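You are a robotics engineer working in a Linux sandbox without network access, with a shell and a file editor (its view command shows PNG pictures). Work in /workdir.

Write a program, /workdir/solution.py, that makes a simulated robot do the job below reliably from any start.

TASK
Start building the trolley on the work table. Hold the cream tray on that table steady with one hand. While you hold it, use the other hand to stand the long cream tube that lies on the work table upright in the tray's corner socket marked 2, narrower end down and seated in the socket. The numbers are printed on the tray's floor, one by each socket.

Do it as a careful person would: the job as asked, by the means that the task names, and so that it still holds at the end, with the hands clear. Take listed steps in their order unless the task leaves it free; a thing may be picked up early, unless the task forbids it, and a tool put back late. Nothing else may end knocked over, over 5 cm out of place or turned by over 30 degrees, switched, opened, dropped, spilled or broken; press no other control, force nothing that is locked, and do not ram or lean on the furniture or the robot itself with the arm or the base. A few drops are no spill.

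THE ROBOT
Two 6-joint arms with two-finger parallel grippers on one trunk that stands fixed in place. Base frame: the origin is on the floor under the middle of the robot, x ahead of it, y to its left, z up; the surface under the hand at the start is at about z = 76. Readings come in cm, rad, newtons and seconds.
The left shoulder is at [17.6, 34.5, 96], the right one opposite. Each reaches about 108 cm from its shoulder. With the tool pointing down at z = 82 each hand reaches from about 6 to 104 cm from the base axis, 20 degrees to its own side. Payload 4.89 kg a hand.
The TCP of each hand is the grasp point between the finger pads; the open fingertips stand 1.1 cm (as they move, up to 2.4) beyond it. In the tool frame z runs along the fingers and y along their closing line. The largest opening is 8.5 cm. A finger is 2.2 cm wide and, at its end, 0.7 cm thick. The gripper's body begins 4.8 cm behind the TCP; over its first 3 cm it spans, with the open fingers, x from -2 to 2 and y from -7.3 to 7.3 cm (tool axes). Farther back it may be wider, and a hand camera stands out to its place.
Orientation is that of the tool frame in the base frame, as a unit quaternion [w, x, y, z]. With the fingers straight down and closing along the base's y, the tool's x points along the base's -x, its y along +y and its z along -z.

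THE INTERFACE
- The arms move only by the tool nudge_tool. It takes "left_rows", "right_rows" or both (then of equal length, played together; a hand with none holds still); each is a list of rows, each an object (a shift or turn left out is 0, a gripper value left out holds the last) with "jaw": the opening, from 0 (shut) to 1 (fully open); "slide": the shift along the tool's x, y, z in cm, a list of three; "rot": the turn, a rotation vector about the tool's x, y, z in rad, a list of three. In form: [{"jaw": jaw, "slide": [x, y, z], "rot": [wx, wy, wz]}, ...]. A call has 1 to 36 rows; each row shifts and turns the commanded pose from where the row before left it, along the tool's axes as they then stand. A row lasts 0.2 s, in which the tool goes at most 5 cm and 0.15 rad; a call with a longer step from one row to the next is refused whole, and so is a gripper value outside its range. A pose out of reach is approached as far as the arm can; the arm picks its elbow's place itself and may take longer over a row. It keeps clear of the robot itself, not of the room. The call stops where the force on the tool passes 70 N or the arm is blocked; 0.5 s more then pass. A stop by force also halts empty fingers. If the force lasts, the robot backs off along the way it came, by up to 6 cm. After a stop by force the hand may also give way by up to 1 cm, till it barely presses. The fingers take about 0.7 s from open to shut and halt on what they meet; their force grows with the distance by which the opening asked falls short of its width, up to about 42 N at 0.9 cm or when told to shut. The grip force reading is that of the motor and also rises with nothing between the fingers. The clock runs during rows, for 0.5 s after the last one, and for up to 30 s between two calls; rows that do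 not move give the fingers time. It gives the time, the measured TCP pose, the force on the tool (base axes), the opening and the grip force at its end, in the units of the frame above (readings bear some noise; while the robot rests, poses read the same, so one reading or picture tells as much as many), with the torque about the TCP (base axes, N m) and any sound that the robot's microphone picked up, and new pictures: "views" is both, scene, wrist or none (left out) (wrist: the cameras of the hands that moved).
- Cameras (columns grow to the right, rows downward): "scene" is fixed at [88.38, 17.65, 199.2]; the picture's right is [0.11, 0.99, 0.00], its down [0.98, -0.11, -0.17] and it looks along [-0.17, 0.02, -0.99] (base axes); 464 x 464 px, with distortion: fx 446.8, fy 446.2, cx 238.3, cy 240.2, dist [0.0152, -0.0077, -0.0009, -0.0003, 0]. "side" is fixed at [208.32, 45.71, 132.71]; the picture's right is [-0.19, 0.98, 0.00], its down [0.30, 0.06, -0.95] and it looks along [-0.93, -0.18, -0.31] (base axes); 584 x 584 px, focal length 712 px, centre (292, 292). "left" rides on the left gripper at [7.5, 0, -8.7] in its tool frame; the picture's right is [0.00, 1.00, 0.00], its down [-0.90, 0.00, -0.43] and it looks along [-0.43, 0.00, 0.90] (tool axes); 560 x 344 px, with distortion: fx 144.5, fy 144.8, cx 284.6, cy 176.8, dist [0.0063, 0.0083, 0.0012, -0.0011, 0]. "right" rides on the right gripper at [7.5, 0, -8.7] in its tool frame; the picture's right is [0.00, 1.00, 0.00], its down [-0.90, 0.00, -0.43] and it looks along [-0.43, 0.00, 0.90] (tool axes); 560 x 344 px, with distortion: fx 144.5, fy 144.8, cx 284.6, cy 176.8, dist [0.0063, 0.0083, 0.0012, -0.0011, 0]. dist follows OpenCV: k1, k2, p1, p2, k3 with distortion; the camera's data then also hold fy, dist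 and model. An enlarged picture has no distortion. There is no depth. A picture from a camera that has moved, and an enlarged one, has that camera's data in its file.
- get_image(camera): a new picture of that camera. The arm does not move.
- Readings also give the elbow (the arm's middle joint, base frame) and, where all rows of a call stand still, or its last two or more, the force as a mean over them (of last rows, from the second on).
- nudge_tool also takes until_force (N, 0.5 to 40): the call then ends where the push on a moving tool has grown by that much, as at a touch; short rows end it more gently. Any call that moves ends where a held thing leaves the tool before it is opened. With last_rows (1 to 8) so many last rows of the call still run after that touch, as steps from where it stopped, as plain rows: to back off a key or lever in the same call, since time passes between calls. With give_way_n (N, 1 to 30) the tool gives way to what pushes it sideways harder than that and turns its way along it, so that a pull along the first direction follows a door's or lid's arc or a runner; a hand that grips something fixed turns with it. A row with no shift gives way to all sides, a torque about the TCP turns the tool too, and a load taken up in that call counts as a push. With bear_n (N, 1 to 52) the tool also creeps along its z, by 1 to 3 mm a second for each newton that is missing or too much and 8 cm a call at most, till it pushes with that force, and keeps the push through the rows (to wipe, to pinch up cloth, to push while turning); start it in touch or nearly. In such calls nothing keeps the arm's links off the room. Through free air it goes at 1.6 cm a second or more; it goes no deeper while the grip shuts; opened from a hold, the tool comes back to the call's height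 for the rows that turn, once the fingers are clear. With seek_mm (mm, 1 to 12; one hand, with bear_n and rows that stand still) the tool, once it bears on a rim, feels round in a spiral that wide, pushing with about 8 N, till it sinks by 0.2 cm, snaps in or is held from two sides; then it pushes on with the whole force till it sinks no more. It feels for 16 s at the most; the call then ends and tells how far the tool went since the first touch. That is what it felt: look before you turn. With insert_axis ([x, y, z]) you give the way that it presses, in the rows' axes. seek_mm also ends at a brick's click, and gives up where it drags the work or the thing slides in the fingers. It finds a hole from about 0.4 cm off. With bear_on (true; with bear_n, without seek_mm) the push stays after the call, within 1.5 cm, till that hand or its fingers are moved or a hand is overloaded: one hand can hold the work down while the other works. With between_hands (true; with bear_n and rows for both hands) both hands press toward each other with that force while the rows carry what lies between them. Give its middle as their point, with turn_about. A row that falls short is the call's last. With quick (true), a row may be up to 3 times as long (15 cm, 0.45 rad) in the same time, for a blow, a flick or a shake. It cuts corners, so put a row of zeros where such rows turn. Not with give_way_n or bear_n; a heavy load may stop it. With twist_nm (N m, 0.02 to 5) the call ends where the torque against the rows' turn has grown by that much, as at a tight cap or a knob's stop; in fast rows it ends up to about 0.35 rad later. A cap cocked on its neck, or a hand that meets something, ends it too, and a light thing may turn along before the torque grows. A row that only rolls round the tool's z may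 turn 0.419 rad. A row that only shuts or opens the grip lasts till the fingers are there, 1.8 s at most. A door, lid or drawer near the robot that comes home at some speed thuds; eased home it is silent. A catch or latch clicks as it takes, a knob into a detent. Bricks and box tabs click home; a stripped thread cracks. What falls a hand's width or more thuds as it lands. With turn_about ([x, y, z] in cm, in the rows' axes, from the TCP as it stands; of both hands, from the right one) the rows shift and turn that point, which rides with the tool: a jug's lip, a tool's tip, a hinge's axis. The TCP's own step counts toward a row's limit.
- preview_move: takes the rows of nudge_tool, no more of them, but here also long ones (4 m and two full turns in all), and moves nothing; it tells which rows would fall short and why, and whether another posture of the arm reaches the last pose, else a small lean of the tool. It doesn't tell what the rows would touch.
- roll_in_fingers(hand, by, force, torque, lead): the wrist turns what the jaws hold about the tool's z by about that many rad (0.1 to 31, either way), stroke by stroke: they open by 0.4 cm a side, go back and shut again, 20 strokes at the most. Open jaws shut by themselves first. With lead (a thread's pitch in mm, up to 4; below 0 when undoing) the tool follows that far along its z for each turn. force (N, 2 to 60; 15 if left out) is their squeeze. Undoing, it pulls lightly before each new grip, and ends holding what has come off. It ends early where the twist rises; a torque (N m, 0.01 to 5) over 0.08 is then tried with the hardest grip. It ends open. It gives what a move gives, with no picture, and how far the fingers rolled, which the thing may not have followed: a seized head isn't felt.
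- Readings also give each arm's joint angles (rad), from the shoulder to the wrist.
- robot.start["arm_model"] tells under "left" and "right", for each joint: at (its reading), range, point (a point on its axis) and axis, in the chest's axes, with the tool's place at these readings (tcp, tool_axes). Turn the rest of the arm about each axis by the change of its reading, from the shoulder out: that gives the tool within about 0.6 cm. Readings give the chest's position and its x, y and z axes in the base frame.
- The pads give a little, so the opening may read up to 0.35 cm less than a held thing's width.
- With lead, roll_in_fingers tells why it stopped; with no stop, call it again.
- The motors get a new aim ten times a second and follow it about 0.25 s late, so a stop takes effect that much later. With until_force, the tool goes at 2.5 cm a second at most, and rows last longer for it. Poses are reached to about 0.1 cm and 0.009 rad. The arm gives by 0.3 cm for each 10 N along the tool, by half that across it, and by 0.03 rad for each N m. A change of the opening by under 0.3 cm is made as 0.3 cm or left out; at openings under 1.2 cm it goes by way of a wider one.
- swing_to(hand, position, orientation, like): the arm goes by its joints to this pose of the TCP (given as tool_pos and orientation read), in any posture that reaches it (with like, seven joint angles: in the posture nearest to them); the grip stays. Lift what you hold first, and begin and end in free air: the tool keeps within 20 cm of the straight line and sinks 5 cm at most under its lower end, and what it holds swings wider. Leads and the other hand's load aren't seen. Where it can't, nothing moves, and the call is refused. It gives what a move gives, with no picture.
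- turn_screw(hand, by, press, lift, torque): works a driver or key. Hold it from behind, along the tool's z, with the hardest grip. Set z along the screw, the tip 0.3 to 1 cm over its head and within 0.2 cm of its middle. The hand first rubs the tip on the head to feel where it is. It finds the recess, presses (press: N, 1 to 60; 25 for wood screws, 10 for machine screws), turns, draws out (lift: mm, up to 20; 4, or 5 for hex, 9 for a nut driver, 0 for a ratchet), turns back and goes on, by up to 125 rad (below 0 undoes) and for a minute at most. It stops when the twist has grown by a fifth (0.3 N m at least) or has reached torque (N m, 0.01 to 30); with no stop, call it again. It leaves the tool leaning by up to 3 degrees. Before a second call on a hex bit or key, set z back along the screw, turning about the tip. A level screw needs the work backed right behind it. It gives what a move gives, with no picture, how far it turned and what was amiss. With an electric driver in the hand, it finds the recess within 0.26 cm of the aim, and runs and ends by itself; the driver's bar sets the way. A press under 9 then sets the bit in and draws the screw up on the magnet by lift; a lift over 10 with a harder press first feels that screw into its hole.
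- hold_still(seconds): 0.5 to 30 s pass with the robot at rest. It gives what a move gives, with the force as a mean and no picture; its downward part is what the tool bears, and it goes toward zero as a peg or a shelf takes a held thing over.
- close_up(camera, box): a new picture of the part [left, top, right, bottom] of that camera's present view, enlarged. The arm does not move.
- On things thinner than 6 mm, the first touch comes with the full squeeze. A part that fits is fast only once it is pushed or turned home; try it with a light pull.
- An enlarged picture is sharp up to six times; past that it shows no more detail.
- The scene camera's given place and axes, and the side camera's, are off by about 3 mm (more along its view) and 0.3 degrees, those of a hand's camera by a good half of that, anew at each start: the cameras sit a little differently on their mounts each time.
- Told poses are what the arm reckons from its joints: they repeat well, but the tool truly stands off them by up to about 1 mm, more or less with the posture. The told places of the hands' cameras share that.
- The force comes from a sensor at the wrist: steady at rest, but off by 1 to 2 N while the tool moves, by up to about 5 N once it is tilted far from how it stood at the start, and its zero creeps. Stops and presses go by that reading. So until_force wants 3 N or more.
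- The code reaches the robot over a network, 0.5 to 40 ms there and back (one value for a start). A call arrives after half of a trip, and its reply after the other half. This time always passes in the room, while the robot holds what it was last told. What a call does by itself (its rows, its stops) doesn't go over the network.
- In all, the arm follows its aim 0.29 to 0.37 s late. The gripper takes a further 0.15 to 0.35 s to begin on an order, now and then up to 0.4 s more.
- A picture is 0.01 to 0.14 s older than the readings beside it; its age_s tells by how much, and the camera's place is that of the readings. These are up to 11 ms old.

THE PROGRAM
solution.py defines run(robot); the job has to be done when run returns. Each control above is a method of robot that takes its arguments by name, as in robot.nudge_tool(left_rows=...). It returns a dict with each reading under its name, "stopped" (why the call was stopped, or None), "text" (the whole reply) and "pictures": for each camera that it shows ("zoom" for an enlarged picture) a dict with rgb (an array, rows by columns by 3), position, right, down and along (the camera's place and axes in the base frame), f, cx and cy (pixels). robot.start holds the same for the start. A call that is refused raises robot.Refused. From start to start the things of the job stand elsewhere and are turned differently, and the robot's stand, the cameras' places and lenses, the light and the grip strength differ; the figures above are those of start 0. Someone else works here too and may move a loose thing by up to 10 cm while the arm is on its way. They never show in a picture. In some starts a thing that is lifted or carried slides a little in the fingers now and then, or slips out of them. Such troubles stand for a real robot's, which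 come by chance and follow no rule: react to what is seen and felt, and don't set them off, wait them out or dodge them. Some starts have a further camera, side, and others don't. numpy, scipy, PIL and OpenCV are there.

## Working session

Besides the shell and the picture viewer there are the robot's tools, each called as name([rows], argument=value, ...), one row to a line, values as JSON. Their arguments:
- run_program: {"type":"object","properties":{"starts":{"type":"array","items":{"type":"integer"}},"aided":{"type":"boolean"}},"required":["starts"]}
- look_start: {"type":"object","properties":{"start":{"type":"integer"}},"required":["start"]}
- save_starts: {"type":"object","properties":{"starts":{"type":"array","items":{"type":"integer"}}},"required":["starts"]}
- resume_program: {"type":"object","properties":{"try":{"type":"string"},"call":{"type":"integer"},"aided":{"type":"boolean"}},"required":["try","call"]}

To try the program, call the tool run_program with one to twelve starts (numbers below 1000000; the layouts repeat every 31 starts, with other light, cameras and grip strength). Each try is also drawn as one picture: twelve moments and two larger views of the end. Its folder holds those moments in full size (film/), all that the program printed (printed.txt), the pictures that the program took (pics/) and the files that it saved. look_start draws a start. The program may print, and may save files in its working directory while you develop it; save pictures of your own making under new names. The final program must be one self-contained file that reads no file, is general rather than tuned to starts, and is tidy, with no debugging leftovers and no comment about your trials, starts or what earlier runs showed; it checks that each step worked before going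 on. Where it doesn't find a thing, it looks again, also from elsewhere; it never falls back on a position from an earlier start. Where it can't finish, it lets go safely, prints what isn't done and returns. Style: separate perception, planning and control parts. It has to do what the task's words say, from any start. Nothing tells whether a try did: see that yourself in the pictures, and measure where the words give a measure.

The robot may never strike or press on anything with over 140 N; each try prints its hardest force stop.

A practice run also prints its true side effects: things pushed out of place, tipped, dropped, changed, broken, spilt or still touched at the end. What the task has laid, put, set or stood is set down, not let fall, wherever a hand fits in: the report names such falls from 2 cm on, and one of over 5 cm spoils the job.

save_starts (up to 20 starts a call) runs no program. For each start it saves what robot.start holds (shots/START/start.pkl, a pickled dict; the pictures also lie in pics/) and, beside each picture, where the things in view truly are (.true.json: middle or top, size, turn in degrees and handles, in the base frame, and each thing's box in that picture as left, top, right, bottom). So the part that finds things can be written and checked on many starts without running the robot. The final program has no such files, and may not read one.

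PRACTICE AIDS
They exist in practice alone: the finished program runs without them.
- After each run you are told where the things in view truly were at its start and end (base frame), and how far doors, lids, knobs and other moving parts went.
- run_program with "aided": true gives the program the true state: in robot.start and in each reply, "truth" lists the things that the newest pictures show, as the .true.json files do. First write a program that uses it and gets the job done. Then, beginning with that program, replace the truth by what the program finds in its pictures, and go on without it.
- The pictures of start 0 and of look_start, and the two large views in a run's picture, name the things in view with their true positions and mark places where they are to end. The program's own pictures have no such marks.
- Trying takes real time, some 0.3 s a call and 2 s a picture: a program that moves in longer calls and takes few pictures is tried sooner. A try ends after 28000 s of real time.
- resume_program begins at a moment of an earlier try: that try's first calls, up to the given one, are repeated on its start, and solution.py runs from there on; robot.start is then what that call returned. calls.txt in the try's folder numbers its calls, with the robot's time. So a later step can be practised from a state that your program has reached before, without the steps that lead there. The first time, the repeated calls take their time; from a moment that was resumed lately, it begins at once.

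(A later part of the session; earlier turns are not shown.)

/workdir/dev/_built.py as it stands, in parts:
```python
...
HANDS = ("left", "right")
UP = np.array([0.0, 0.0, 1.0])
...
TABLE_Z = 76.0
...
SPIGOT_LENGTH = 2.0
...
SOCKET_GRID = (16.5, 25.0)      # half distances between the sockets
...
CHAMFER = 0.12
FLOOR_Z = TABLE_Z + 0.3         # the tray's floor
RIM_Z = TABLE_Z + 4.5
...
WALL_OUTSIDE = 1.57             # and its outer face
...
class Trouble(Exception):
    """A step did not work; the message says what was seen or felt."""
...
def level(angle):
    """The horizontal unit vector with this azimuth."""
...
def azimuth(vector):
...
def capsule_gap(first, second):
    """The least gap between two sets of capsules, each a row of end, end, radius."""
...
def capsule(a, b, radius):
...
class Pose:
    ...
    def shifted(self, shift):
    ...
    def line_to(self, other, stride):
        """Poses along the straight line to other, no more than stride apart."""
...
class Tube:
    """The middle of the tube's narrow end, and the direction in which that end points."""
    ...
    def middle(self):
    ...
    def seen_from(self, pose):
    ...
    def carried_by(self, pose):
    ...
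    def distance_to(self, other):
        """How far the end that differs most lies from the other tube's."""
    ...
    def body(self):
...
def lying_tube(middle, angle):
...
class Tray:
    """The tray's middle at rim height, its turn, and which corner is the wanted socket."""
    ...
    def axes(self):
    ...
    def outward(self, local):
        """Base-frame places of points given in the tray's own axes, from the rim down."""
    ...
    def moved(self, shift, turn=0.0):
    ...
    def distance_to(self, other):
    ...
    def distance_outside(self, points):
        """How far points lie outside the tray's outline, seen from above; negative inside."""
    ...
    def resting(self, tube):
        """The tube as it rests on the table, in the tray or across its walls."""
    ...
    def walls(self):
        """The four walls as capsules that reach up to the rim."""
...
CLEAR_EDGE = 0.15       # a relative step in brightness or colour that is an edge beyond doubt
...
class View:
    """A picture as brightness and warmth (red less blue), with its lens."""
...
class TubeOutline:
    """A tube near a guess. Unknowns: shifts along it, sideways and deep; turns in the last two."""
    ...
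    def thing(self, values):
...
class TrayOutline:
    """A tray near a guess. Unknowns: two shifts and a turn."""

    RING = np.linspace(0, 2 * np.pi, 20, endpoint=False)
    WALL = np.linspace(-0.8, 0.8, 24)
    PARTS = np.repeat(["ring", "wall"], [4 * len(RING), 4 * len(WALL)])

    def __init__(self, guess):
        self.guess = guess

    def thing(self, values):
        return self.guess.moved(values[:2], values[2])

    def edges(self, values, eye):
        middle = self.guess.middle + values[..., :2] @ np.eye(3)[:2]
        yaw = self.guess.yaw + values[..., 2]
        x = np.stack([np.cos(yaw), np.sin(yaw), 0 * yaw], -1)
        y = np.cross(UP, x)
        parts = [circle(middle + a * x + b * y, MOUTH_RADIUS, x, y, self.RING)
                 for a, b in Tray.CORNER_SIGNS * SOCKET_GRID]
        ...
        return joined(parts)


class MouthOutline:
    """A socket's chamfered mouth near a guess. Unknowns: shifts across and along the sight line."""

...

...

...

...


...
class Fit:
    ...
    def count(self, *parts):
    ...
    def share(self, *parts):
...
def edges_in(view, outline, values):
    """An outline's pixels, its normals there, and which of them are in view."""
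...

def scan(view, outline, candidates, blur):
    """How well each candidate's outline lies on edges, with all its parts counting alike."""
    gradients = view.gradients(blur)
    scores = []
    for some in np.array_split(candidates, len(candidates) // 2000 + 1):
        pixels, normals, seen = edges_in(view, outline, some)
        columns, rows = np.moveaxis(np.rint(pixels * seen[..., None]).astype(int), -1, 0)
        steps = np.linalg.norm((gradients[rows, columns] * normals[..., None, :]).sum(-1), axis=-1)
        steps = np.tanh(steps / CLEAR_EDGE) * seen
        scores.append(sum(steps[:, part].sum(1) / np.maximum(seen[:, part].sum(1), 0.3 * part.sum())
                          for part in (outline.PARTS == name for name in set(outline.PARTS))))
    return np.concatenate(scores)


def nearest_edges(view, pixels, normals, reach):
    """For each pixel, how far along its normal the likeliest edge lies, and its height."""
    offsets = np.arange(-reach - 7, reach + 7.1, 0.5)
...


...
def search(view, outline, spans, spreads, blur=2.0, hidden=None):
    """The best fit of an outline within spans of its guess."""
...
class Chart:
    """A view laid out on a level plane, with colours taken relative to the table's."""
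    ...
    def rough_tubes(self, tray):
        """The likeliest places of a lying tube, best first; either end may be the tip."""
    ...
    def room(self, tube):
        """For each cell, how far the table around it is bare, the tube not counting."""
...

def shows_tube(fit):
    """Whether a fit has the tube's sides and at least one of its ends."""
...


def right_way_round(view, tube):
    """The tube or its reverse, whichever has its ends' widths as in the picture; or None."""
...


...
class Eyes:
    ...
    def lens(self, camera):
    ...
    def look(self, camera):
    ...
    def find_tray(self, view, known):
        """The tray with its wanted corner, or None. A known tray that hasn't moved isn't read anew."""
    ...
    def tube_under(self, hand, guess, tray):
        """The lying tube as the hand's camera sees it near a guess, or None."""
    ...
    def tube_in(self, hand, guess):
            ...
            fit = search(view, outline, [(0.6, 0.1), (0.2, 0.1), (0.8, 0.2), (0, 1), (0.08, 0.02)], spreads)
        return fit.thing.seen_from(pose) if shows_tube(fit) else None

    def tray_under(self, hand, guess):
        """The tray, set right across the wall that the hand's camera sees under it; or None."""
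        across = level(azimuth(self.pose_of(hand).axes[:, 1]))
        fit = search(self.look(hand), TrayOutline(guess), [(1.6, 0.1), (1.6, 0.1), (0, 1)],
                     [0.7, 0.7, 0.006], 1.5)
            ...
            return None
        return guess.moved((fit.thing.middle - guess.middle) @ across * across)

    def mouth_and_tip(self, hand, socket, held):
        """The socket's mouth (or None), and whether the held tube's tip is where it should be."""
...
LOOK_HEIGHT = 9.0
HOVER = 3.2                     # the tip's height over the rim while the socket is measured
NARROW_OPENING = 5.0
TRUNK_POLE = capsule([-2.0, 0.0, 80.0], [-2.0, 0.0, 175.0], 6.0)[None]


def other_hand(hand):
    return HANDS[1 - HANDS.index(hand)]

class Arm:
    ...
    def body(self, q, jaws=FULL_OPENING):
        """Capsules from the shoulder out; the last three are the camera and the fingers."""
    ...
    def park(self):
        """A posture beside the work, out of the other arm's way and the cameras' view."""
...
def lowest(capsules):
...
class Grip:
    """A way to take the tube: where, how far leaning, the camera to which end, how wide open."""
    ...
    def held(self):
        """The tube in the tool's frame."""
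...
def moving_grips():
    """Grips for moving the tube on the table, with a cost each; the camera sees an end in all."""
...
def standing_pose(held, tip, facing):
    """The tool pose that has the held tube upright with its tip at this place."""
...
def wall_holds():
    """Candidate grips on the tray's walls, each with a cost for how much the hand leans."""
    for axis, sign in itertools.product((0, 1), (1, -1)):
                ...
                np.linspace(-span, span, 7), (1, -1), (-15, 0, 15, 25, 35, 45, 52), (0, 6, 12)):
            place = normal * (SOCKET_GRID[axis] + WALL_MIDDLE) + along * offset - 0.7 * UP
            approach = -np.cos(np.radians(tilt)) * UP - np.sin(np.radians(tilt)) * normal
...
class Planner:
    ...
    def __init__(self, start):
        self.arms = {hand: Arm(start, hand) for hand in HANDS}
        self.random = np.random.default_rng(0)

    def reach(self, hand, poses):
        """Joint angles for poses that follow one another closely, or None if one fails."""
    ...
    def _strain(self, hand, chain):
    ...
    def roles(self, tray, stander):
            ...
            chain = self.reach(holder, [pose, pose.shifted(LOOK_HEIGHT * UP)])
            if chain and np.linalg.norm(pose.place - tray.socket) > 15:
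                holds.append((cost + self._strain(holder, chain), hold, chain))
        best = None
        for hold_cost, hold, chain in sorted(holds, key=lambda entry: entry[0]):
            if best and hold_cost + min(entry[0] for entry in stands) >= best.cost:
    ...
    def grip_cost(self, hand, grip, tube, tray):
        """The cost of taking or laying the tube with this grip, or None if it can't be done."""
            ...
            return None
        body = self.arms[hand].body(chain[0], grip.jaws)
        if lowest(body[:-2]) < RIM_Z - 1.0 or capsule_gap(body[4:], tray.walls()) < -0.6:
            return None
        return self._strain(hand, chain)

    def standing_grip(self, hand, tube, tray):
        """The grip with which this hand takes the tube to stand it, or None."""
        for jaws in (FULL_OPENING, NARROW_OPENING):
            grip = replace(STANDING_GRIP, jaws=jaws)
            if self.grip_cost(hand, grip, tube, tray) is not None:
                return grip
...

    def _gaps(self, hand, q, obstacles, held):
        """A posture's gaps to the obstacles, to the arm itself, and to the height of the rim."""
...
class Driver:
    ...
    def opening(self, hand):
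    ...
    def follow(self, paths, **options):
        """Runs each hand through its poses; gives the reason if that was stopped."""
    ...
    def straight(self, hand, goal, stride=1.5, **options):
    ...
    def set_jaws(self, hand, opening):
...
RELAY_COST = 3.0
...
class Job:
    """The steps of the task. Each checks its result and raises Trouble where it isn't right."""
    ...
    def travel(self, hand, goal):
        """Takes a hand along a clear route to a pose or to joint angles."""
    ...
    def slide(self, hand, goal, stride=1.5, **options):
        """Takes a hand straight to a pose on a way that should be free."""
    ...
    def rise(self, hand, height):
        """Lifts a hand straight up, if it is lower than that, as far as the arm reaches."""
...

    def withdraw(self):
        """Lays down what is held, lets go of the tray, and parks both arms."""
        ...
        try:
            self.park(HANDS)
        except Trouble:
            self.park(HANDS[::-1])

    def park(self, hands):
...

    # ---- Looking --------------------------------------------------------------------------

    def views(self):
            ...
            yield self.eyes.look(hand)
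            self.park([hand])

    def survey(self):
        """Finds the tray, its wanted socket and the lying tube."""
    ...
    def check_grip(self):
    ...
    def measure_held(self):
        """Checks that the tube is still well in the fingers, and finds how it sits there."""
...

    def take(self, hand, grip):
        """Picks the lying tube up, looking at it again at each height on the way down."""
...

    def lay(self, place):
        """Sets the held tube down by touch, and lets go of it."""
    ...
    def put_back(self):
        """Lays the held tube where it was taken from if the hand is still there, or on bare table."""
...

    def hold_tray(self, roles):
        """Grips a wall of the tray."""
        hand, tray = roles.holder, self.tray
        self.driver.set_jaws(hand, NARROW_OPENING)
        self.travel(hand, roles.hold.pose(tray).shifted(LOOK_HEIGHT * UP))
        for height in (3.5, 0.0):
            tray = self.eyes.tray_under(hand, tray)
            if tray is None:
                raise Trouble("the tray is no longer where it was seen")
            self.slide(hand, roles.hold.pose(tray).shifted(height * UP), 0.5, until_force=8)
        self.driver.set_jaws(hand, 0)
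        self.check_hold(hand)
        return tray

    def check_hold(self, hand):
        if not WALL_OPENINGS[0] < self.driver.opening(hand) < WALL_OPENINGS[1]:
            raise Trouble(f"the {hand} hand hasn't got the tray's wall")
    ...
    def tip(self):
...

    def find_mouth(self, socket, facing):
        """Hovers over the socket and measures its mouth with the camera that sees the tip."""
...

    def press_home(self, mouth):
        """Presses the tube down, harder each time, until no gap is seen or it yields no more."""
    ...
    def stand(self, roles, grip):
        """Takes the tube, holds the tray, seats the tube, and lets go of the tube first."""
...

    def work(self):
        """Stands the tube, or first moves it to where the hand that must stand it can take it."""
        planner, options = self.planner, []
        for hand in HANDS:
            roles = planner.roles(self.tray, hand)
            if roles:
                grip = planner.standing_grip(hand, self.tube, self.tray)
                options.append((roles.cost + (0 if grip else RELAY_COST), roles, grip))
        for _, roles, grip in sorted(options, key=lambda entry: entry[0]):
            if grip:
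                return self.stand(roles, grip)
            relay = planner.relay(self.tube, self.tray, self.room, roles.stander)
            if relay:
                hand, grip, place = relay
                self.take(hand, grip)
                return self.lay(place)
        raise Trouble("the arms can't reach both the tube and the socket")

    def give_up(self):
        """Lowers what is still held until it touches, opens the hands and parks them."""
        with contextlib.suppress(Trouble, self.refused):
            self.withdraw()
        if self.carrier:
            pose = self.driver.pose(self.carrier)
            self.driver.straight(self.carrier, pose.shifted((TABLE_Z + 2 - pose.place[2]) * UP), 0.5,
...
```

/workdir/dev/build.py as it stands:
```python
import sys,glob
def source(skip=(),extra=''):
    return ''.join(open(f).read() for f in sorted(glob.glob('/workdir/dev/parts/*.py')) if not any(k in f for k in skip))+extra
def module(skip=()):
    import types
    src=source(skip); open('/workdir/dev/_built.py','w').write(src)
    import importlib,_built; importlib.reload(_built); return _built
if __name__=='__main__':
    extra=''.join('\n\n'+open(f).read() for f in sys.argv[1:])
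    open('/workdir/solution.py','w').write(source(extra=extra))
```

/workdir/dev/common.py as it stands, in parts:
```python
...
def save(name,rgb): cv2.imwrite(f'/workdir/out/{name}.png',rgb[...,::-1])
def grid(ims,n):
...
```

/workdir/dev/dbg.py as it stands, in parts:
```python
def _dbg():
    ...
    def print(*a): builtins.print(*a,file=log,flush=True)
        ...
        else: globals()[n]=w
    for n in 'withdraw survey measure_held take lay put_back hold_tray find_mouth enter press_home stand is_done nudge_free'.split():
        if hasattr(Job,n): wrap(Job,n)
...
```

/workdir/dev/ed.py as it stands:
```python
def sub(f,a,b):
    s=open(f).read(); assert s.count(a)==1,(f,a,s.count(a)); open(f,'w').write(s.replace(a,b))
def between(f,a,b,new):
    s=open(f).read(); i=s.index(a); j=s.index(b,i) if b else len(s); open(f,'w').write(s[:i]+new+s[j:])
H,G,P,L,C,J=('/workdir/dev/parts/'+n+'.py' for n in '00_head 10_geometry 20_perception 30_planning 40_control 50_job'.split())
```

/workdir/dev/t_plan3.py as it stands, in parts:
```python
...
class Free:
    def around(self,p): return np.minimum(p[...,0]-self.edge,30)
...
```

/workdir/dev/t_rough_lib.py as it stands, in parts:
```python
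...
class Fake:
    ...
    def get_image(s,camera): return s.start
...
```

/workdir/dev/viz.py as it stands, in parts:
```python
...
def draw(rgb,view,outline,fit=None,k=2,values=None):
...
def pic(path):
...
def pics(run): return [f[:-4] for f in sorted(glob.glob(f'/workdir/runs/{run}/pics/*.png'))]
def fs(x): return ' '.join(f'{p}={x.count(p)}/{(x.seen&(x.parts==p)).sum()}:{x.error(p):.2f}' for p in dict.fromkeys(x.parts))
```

View /workdir/out/a.png

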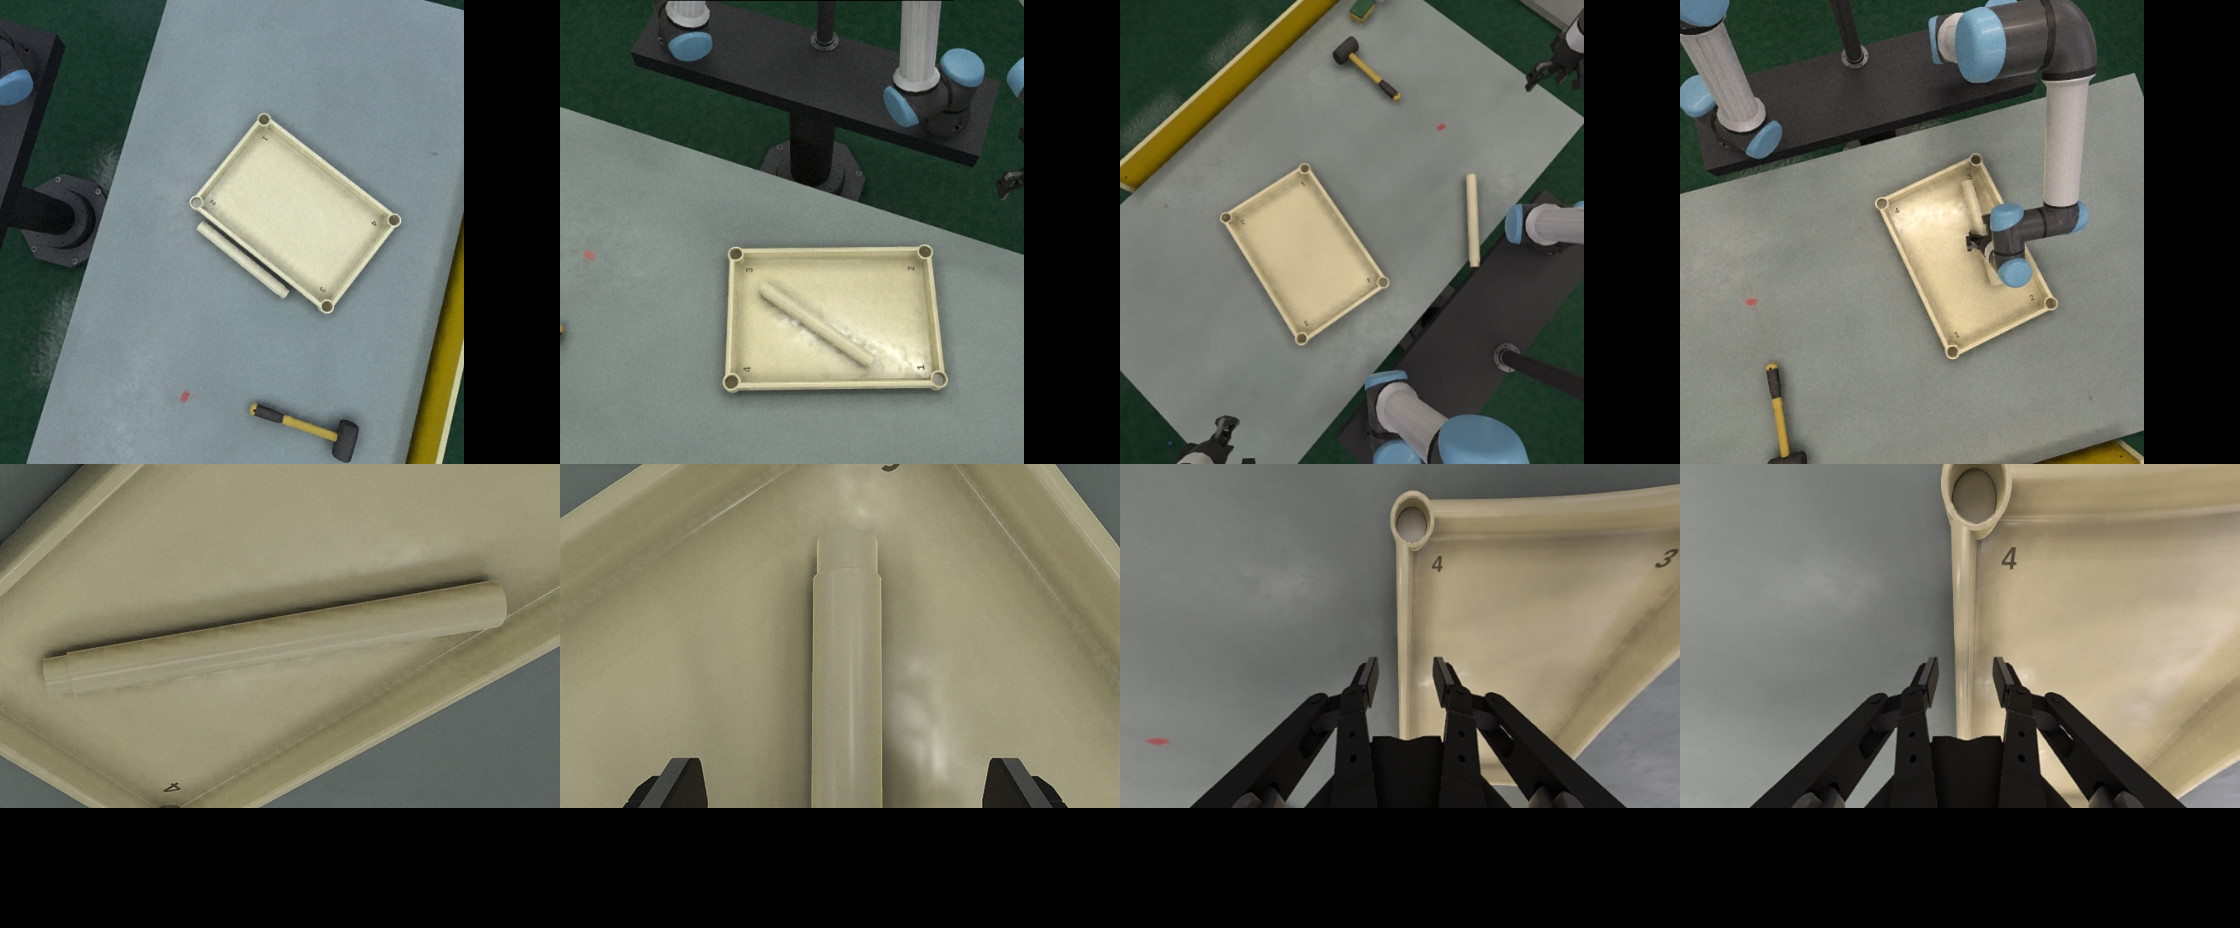

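```bash
cd /workdir/dev; python - <<'E'
from ed import *
sub(H,"FLOOR_Z = TABLE_Z + 0.3 ","FLOOR_Z = TABLE_Z + 1.1 ")
# perception
sub(P,'''    RING = np.linspace(0, 2 * np.pi, 20, endpoint=False)
    WALL = np.linspace(-0.8, 0.8, 24)
''','''    RING = np.linspace(0, 2 * np.pi, 20, endpoint=False)
    WALL = np.linspace(-0.82, 0.82, 32)
''')
sub(P,'''class MouthOutline:''','''class WallsOutline(TrayOutline):
    """A tray's walls alone."""

    RING = np.zeros(0)
    PARTS = np.repeat("wall", 4 * len(TrayOutline.WALL))


class MouthOutline:''')
between(P,'''        fit = search(self.look(hand), TrayOutline(guess)''','''        return guess.moved((fit''','''        fit = search(self.look(hand), WallsOutline(guess), [(1.2, 0.1), (1.2, 0.1), (0, 1)],
                     [0.7, 0.7, 0.006], 1.5)
        if fit.count("wall") < 6 or fit.share("wall") < 0.5:
            return None
''')
between(P,'def shows_tube','def right_way_round','''def shows_tube(fit, ends=("tip", "butt", "spigot")):
    """Whether a fit has the tube's sides and at least one of these parts at its ends."""
    return (fit.count("body") >= 12 and fit.share("body") > 0.7
            and any(fit.count(end) >= 5 and fit.share(end) > (0.8 if end == "spigot" else 0.5)
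                    for end in ends))


''')
sub(P,'''        return fit.thing.seen_from(pose) if shows_tube(fit) else None''','''        return fit.thing.seen_from(pose) if shows_tube(fit, ["tip"]) else None''')
# planning
sub(L,'''        self.random = np.random.default_rng(0)
''','''        self.random = np.random.default_rng(0)
        self.misgrips = []      # hand, opening and pose of each grip that didn't get the tube
''')
sub(L,'''        body = self.arms[hand].body(chain[0], grip.jaws)
        if lowest(body[:-2]) < RIM_Z - 1.0 or capsule_gap(body[4:], tray.walls()) < -0.6:
            return None
        return self._strain(hand, chain)
''','''        body = self.arms[hand].body(chain[0], grip.jaws)
        if lowest(body[:-2]) < RIM_Z - 1.0 or capsule_gap(body[4:], tray.walls()) < -0.5:
            return None
        if self._gaps(hand, chain[1], self.fixtures[hand], grip.held)[[0, 1, 3, 4]].min() < 2.0:
            return None
        if any((hand, grip.jaws) == misgrip[:2] and np.linalg.norm(misgrip[2].place - pose.place) < 2
               and misgrip[2].axes[:, 0] @ pose.axes[:, 0] > 0.9 for misgrip in self.misgrips):
            return None
        return self._strain(hand, chain)
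''')
sub(L,'''        self.random = np.random''','''        self.fixtures = {other_hand(hand): np.vstack([arm.body(arm.park), TRUNK_POLE])
                         for hand, arm in self.arms.items()}
        self.random = np.random''')
sub(L,'''    def _gaps(self''','''    def roll(self, tube, tray, room):
        """A hand, a pose for its shut fingers on the tube, and the way to roll it free; or None."""
        raised = Tube(tube.tip + FINGERTIPS_ON_TOP * UP, tube.heading)
        options = [(cost + strain, hand, shut) for hand in HANDS for grip, cost in moving_grips()
                   if (strain := self.grip_cost(hand, shut := replace(grip, jaws=0.0), raised, tray))
                   is not None]
        if not options:
            return None

        def space(direction):
            points = tube.points() + 5 * direction
            outside = tray.distance_outside(points)
            return np.where(outside > 0, np.minimum(outside, room.around(points)),
                            -outside - WALL_OUTSIDE).mean()

        sideways = level(azimuth(tube.heading) + np.pi / 2)
        return *min(options, key=lambda entry: entry[0])[1:], max(sideways, -sideways, key=space)

    def is_stuck(self, tube):
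        """Whether several grips have failed on the tube where it lies."""
        return sum(capsule_gap(tube.body(), capsule(pose.place, pose.place, 0)[None]) < 1
                   for _, _, pose in self.misgrips) >= 3

    def _gaps(self''')
sub(L,"NARROW_OPENING = 5.0\n","NARROW_OPENING = 5.0\nFINGERTIPS_ON_TOP = 3.4         # this far above a grip, the shut fingers touch the tube's top\n")
sub(L,'''            if chain and np.linalg.norm(pose.place - tray.socket) > 15:''','''            if chain and np.linalg.norm(pose.place - tray.socket) > 15:''')
sub(L,'''            place = normal * (SOCKET_GRID[axis]''','''            if SOCKET_GRID[1 - axis] - camera_to * offset < 10 + 0.2 * lean:
                continue
            place = normal * (SOCKET_GRID[axis]''')
sub(L,'"""Candidate grips on the tray\'s walls, each with a cost for how much the hand leans."""','"""Grips on the tray\'s walls with some wall in the camera\'s view, and a cost for leaning."""')
# job
between(J,'    def withdraw','    # ---- Looking','''    def retire(self, hand):
        """Opens an empty hand, lifts it clear of the tray, and parks it."""
        if self.driver.opening(hand) < NARROW_OPENING - 0.5:
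            self.driver.set_jaws(hand, NARROW_OPENING)
        self.rise(hand, RIM_Z + 7)
        self.travel(hand, self.planner.arms[hand].park)

    def withdraw(self):
        """Lets go of the tray, lays down what is still held, and parks both arms."""
        if self.carrier:
            self.driver.set_jaws(self.carrier, 0)
            if self.driver.opening(self.carrier) > 2.0:
                with contextlib.suppress(Trouble):
                    self.retire(other_hand(self.carrier))
                self.put_back()
            self.carrier = None
        first, second = sorted(HANDS, key=self.driver.opening)
        try:
            self.retire(first)
        except Trouble:
            first, second = second, first
            self.retire(first)
        self.retire(second)

''')
sub(J,"            self.park([hand])\n","            self.retire(hand)\n")
sub(J,"                self.park(HANDS)\n                return\n","                return self.withdraw()\n")
between(J,'    def take(self','    def lay(self','''    def see_tube(self, hand):
        seen = self.eyes.tube_under(hand, self.tube, self.tray)
        if seen is None:
            raise Trouble("the tube is no longer where it was seen")
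        return seen

    def reach_for(self, hand, grip):
        """Puts the open fingers round the lying tube, looking again at each height on the way."""
        for height in (3.5, 0.0):
            self.tube = self.see_tube(hand)
            self.slide(hand, grip.pose(self.tube).shifted(height * UP), 0.5, until_force=8)
        if self.see_tube(hand).distance_to(self.tube) > 1.0:
            raise Trouble("the tube has moved between the fingers")

    def take(self, hand, grip):
        """Picks the lying tube up."""
        self.driver.set_jaws(hand, grip.jaws)
        self.planner.misgrips.append((hand, grip.jaws, grip.pose(self.tube)))
        self.travel(hand, grip.pose(self.tube).shifted(LOOK_HEIGHT * UP))
        self.reach_for(hand, grip)
        self.carrier, self.grip = hand, grip
        self.held = self.tube.seen_from(self.driver.pose(hand))
        self.driver.set_jaws(hand, 0)
        self.check_grip()
        self.planner.misgrips.clear()
        self.slide(hand, self.driver.pose(hand).shifted(LOOK_HEIGHT * UP))
        self.check_grip()

    def roll(self, hand, grip, direction):
        """Rolls the tube away from what it lies against, in strokes of the shut fingertips."""
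        self.planner.misgrips.clear()
        self.driver.set_jaws(hand, 0)
        self.travel(hand, grip.pose(self.tube).shifted(LOOK_HEIGHT * UP))
        on_top = grip.pose(self.see_tube(hand)).shifted(FINGERTIPS_ON_TOP * UP)
        for offset in (-0.4, 1.0, 2.4):
            start = on_top.shifted(offset * direction)
            self.slide(hand, start.shifted(1.5 * UP), 0.5, until_force=6)
            if not self.driver.straight(hand, start.shifted(-0.9 * UP), 0.15, until_force=4):
                break
            pressing = self.driver.pose(hand).shifted(-0.2 * UP)
            self.driver.follow({hand: [pressing, *pressing.line_to(pressing.shifted(2.8 * direction), 0.3)]})
            self.rise(hand, start.place[2] + 1.5)
        self.rise(hand, RIM_Z + 7)

''')
between(J,'    def hold_tray','    def check_hold','''    def hold_tray(self, roles):
        """Grips a wall of the tray; gives the tray as it was last seen."""
        hand = roles.holder
        self.driver.set_jaws(hand, NARROW_OPENING)
        self.travel(hand, roles.hold.pose(self.tray).shifted(LOOK_HEIGHT * UP))
        tray = (self.eyes.tray_under(hand, self.tray)
                or self.eyes.find_tray(self.eyes.look("scene"), self.tray))
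        if tray is None or tray.distance_to(self.tray) > 3.0:
            raise Trouble("the tray is no longer where it was seen")
        for height in (3.5, 0.0):
            self.slide(hand, roles.hold.pose(tray).shifted(height * UP), 0.5, until_force=8)
        self.driver.set_jaws(hand, 0)
        self.check_hold(hand)
        return tray

''')
between(J,'    def find_mouth','    def press_home','''    def is_caught(self, lift):
        """Lifts the upright tube with a light pull; tells whether the socket holds it back."""
        goal = self.driver.pose(self.carrier).shifted(lift * UP)
        return lift > 0.3 and bool(self.driver.straight(self.carrier, goal, 0.25, until_force=4.5))

    def lower(self, mouth, facing):
        """Lowers the tip till it is resisted; tells whether it is in the socket, not on its rim."""
        hand = self.carrier
        for _ in range(3):
            self.slide(hand, standing_pose(self.held, mouth + 0.6 * UP, facing), 0.5)
            if np.hypot(*(self.tip() - mouth)[:2]) < 0.05:
                break
        past_home = standing_pose(self.held, mouth - (SPIGOT_LENGTH + 0.6) * UP, facing)
        self.driver.straight(hand, past_home, 0.15, until_force=6)
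        return mouth[2] - self.tip()[2] > 0.6

    def learn_from_rim(self, mouth):
        """The tip that rests on the rim is at the rim's height: moves it there along the sight line."""
        pose, eye = self.driver.pose(self.carrier), self.eyes.lens(self.carrier).pose.place
        tube = self.held.carried_by(pose)
        on_rim = eye + (tube.tip - eye) * (mouth[2] - eye[2]) / (tube.tip[2] - eye[2])
        self.held = Tube(on_rim, tube.heading).seen_from(pose)

    def enter(self, socket, roles):
        """Guides the tip into the socket until its push fit resists; gives the mouth's place."""
        hand = self.carrier
        for _ in range(10):
            if self.is_caught(socket[2] + HOVER - self.tip()[2]):
                return socket
            self.slide(hand, standing_pose(self.held, socket + HOVER * UP, roles.facing), 1.0)
            self.check_hold(roles.holder)
            mouth, tip_is_there = self.eyes.mouth_and_tip(hand, socket, self.held)
            if not tip_is_there:
                if mouth is None and self.is_caught(1.2):
                    return socket
                self.measure_held()
            elif mouth is not None and np.hypot(*(mouth - socket)[:2]) < 0.6:
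                if self.lower(mouth, roles.facing):
                    return mouth
                self.learn_from_rim(mouth)
            socket = socket if mouth is None else mouth
        raise Trouble("the tube doesn't enter the socket")

''')
between(J,'    def work','    def give_up','''    def work(self):
        """Stands the tube, or first moves it to where the hand that must stand it can take it."""
        planner, options = self.planner, []
        for hand in HANDS:
            roles = planner.roles(self.tray, hand)
            if roles:
                grip = planner.standing_grip(hand, self.tube, self.tray)
                options.append((roles.cost + (0 if grip else RELAY_COST), roles, grip))
        if not options:
            raise Trouble("the arms can't reach both the socket and a wall of the tray")
        for _, roles, grip in [] if planner.is_stuck(self.tube) else sorted(options, key=first_item):
            if grip:
                return self.stand(roles, grip)
            relay = planner.relay(self.tube, self.tray, self.room, roles.stander)
            if relay:
                hand, grip, place = relay
                self.take(hand, grip)
                return self.lay(place)
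        roll = planner.roll(self.tube, self.tray, self.room)
        if roll is None:
            raise Trouble("neither hand can reach the tube")
        return self.roll(*roll)

''')
s=open(L).read().replace("key=lambda entry: entry[0]","key=by_cost").replace('''def other_hand(hand):''','''def by_cost(option):
    return option[0]


def other_hand(hand):'''); open(L,'w').write(s)
sub(J,"key=first_item","key=by_cost")
sub('dbg.py',"'withdraw survey","'roll lower learn_from_rim is_caught withdraw survey")
E
python t_plan3.py | awk '{print $1,$2,$3,$(NF-9),$(NF-7),$(NF-3),$NF}' | paste - - -
cat > t_off.py <<'E'
from viz import *
import sys
class R:  # replays saved pictures: returns the saved zoom nearest to the wanted centre
    pass
run='016_start13'; ps=pics(run)
for i,p in enumerate(ps[:26]): print(i,p.split('/')[-1],end='; ')
E
python t_off.py; grep -n "# pic" ../runs/016_start13/log.txt | head -22 | tr '\n' ';'
```

```text
0 left relay rows zmax [2.76 1.1s	1 left relay rows zmax [2.05 0.8s	2 left relay 25 29 12 0.7s
3 left relay 25 29 12 0.8s	4 left relay rows zmax [2.83 1.2s	5 right stand 25 21 23 0.3s
6 left relay 25 22 13 0.8s	7 right stand rows zmax [2.33 0.2s	8 left relay 25 30 17 0.9s
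9 right stand 25 25 22 0.2s	10 left relay 25 21 28 1.0s	11 right stand rows zmax [1.75 0.3s
12 right stand rows zmax [1.57 0.5s	13 right stand rows zmax [2.42 0.5s	14 left relay 25 21 28 0.9s
15 left relay 25 28 23 0.8s	16 right stand rows zmax [2.77 0.3s	17 left relay 25 22 13 0.9s
18 left relay 25 28 13 0.7s	19 left relay 25 29 17 0.9s	20 right stand rows zmax [1.35 0.4s
21 left relay 25 21 28 0.8s	22 left relay 25 30 12 0.8s	23 right stand 25 21 23 0.3s
24 left relay rows zmax [2.02 0.8s	25 left relay 25 25 23 0.9s	26 right stand rows zmax [1.32 0.4s
27 right stand 25 27 11 0.3s	28 right stand rows zmax [1.36 0.5s	29 left relay 25 24 18 0.8s
30 left relay 25 31 12 0.7s		
0 000_left; 1 000_right; 2 000_scene; 3 000_side; 4 004_scene; 5 005_zoom; 6 006_zoom; 7 007_scene; 8 008_zoom; 9 009_zoom; 10 013_zoom; 11 015_zoom; 12 018_zoom; 13 030_scene; 14 031_scene; 15 032_zoom; 16 033_zoom; 17 036_scene; 18 037_zoom; 19 040_left; 20 041_zoom; 21 042_zoom; 22 048_zoom; 23 050_scene; 24 051_zoom; 25 052_zoom; 5:  # pic 1 scene f=551;6:    # pic 2 scene f=1053;9:    # pic 3 scene f=1805;16:  # pic 4 scene f=551;17:    # pic 5 scene f=1053;20:    # pic 6 scene f=1805;28:    # pic 7 right f=347;32:    # pic 8 right f=262;36:    # pic 9 right f=226;52:  # pic 10 scene f=551;53:    # pic 11 scene f=1053;56:    # pic 12 scene f=1740;59:  # pic 13 scene f=551;60:    # pic 14 scene f=1740;64:  # pic 15 left f=144;65:    # pic 16 left f=711;69:    # pic 17 left f=746;79:      # pic 18 left f=412;86:  # pic 19 scene f=551;87:    # pic 20 scene f=1053;90:    # pic 21 scene f=1740;99:      # pic 22 left f=415;
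```

```bash
cd /workdir/dev; cat > t_off.py <<'E'
from viz import *
D='/workdir/runs/016_start13/pics/'
tray=Tray(np.array([74.5,30.5,80.5]),np.radians(-159))
v=View(pic(D+'031_scene'),'scene'); z=pic(D+'033_zoom'); near=View(z,'scene')
ims=[]
ch=Chart(v,77.76)
for r in ch.rough_tubes(tray):
    print(r.middle,r.heading)
    o=TubeOutline(tray.resting(r),UP)
    fit=search(near,o,[(3, 0.15), (1.5, 0.15), (0, 1), (0.05, 0.01), (0, 1)],[1, 1, 0.3, 0.03, 0.01]); print(fs(fit),fit.thing.middle,fit.thing.heading)
    ims+= [draw(z['rgb'],near,o),draw(z['rgb'],near,TubeOutline(fit.thing,UP),fit)]
save('a',grid(ims[:2],2))
E
python t_off.py
```

```text
[57.    29.5   77.765] [-0.35836795  0.93358043  0.        ]
body=39/39:0.21 spigot=0/0:2.00 collar=6/6:0.15 tip=0/0:2.00 butt=0/4:2.00 [58.31975794 28.55919688 82.06007264] [-3.50292883e-01  9.36640147e-01 -3.62376861e-04]
[78.5   27.5   77.765] [0.25881905 0.96592583 0.        ]
body=33/88:1.39 spigot=12/12:0.34 collar=9/12:0.70 tip=10/11:0.57 butt=9/11:0.67 [79.09507122 26.79472614 78.53306884] [0.29585046 0.95523206 0.00205601]
[61.    19.    77.765] [-0.35836795  0.93358043  0.        ]
body=44/44:0.26 spigot=4/6:0.83 collar=6/6:0.34 tip=0/3:2.00 butt=1/4:1.52 [61.42594495 20.26640966 82.06800875] [-3.50326989e-01  9.36627460e-01  4.84376029e-05]
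```

View /workdir/out/a.png

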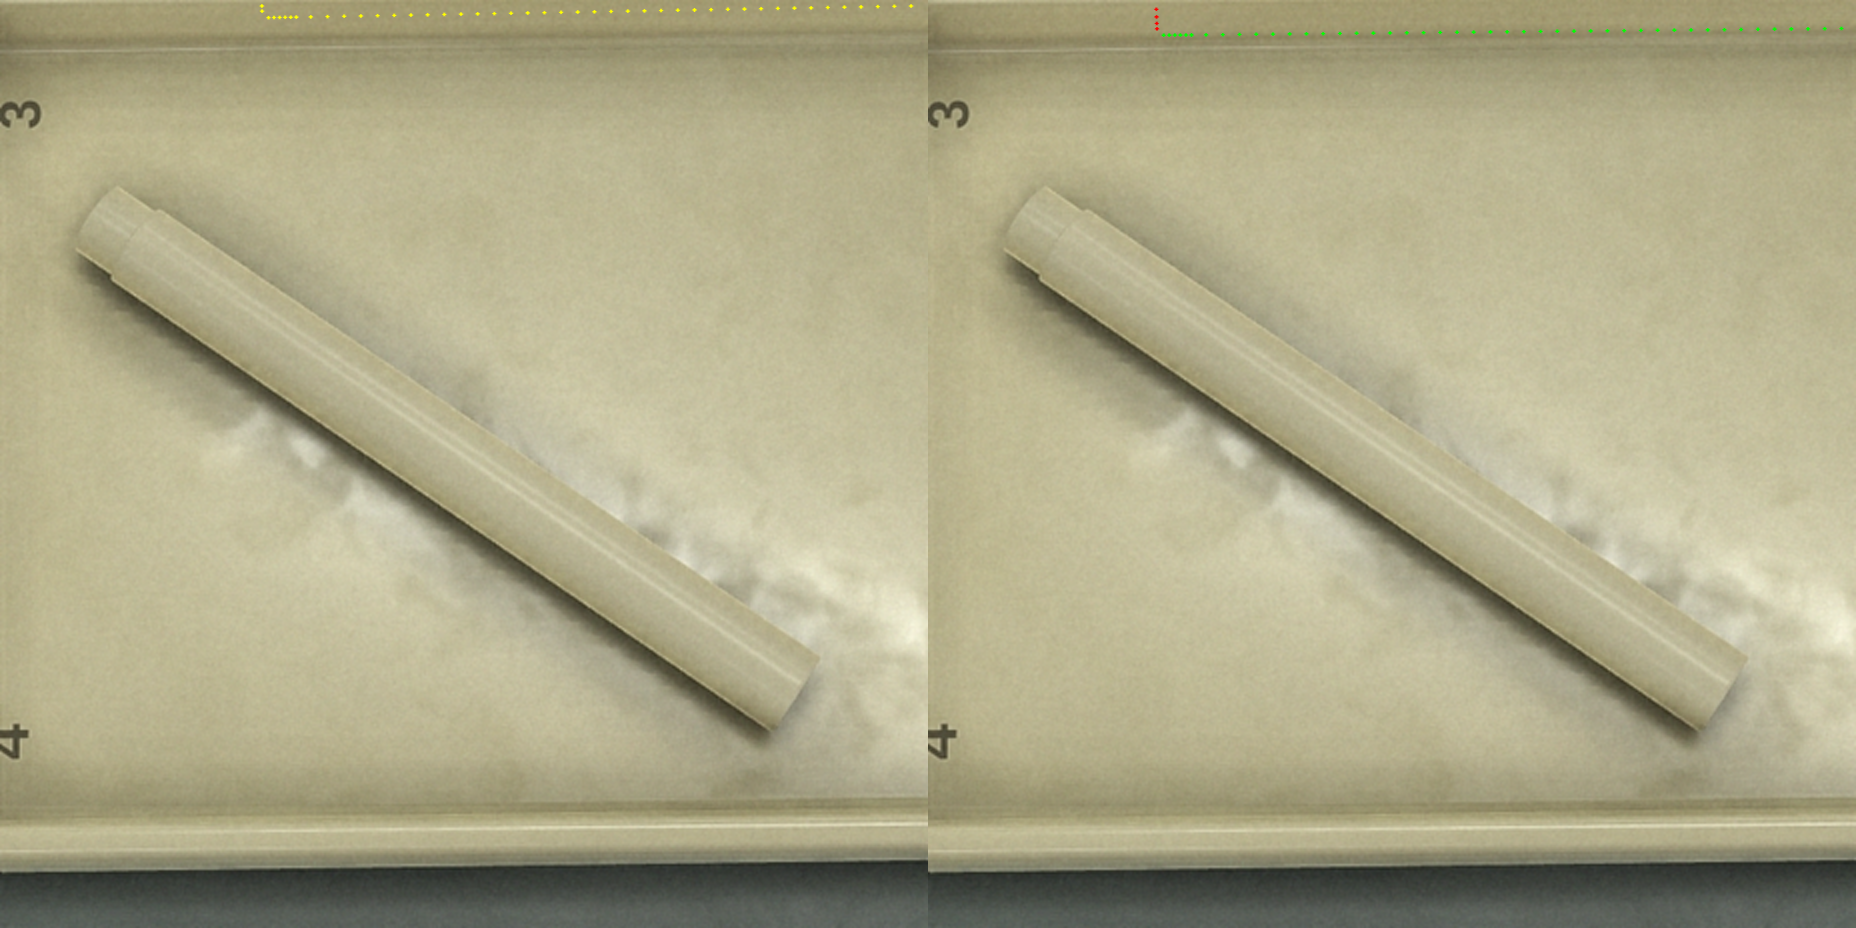

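```bash
cd /workdir/dev; python - <<'E'
from ed import *
between(P,'def scan(','def nearest_edges','''def scan(view, outline, candidates, blur):
    """How well each candidate's outline lies on edges; a part counts by the root of its size."""
    gradients = view.gradients(blur)
    parts = [outline.PARTS == name for name in np.unique(outline.PARTS)]
    scores = []
    for some in np.array_split(candidates, len(candidates) // 2000 + 1):
        pixels, normals, seen = edges_in(view, outline, some)
        columns, rows = np.moveaxis(np.rint(pixels * seen[..., None]).astype(int), -1, 0)
        steps = np.linalg.norm((gradients[rows, columns] * normals[..., None, :]).sum(-1), axis=-1)
        steps = np.tanh(steps / CLEAR_EDGE) * seen
        scores.append(sum(np.sqrt(part.sum()) * steps[:, part].sum(1)
                          / np.maximum(seen[:, part].sum(1), 0.3 * part.sum()) for part in parts))
    return np.concatenate(scores)


''')
E
python t_off.py | cut -c1-110
cat > exp5.py <<'E'
def run(robot):
    """practice: put the tube somewhere awkward, then do the job with a fresh Job"""
    j=Job(robot); j.withdraw(); j.survey()
    seed=int(abs(robot.start['pictures']['scene']['position'][0])*1000); rng=np.random.default_rng(seed)
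    mode=MODES[seed%len(MODES)]
    tray=j.tray
    for attempt in range(6):
      try:
        j.withdraw(); j.survey(); opts=[]
        takes=[(h,g) for h in HANDS for g in (Grip(17.,.52,1,5.),Grip(17.,.52,-1,5.),Grip(17.,.35,1,5.),Grip(17.,.35,-1,5.)) if j.planner.grip_cost(h,g,j.tube,tray) is not None]
        for k in range(6000):
            a=rng.uniform(0,2*np.pi)
            if mode in('in','drop'): t=lying_tube(tray.outward([rng.uniform(-14,14),rng.uniform(-22,22),0]),a); ok=tray.distance_outside(t.points()).max()<-4 or mode=='drop'
            elif mode=='rim': t=lying_tube(tray.outward([rng.uniform(-22,22),rng.uniform(-30,30),0]),a); o=tray.distance_outside(t.points()); ok=o.max()>3 and o.min()<-5
            else:
                sgn=rng.choice([-1,1]); off=(21.9 if mode=='wall_out' else 12.4)
                t=lying_tube(tray.outward([sgn*off,rng.uniform(-3,3),0]),tray.yaw+rng.choice([-1,1])*np.pi/2); ok=t.points()[:,0].min()>j.tube.middle[0]-14
            if not ok: continue
            opts=[(h,g) for h,g in takes if j.planner.reach(h,[g.pose(t).shifted(z*UP) for z in (0,9)])]
            if opts: break
        if not opts: mode='drop'; continue
        h,g=opts[0]; j.take(h,g); j.travel(h,g.pose(t).shifted(9*UP))
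        if mode!='drop': j.driver.straight(h,g.pose(t).shifted(0*UP),0.5,until_force=4)
        j.driver.set_jaws(h,4.3); j.carrier=None
        if 'wall' in mode:
            d=tray.axes[:,0]*sgn*(-1 if mode=='wall_out' else 1); p=j.driver.pose(h)
            j.driver.straight(h,p.shifted(1.3*UP)); p=j.driver.pose(h); j.driver.follow({h:p.line_to(p.shifted(1.0*d+2*UP),2.5)})
        j.rise(h,90); j.withdraw(); break
      except Trouble as e: print('setup',e)
    print('MODE',mode)
    r=robot.get_image(camera='scene'); cv2.imwrite('setup.png',r['pictures']['scene']['rgb'][...,::-1])
    print([ (x['centre'],x['yaw']) for x in r['truth'] if x['name']=='trolley post'])
    j.tray=None; j.planner.misgrips.clear(); print('RESULT',j.run())
MODES=['in','rim','wall_out','wall_in','drop']
ROUNDS=10
E
python build.py dbg.py exp5.py
```

```text
[57.    29.5   77.765] [-0.35836795  0.93358043  0.        ]
body=40/40:0.21 spigot=0/0:2.00 collar=6/6:0.15 tip=0/0:2.00 butt=0/4:2.00 [58.52868839 27.99677203 82.0602938
[78.5   27.5   77.765] [0.25881905 0.96592583 0.        ]
body=88/88:0.17 spigot=0/12:2.00 collar=0/12:2.00 tip=11/11:0.26 butt=9/11:0.58 [78.68277386 26.90498545 78.55
[61.    19.    77.765] [-0.35836795  0.93358043  0.        ]
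body=44/44:0.26 spigot=4/6:0.81 collar=6/6:0.40 tip=0/3:2.00 butt=0/4:2.00 [61.41602804 20.28347679 82.0616573
```

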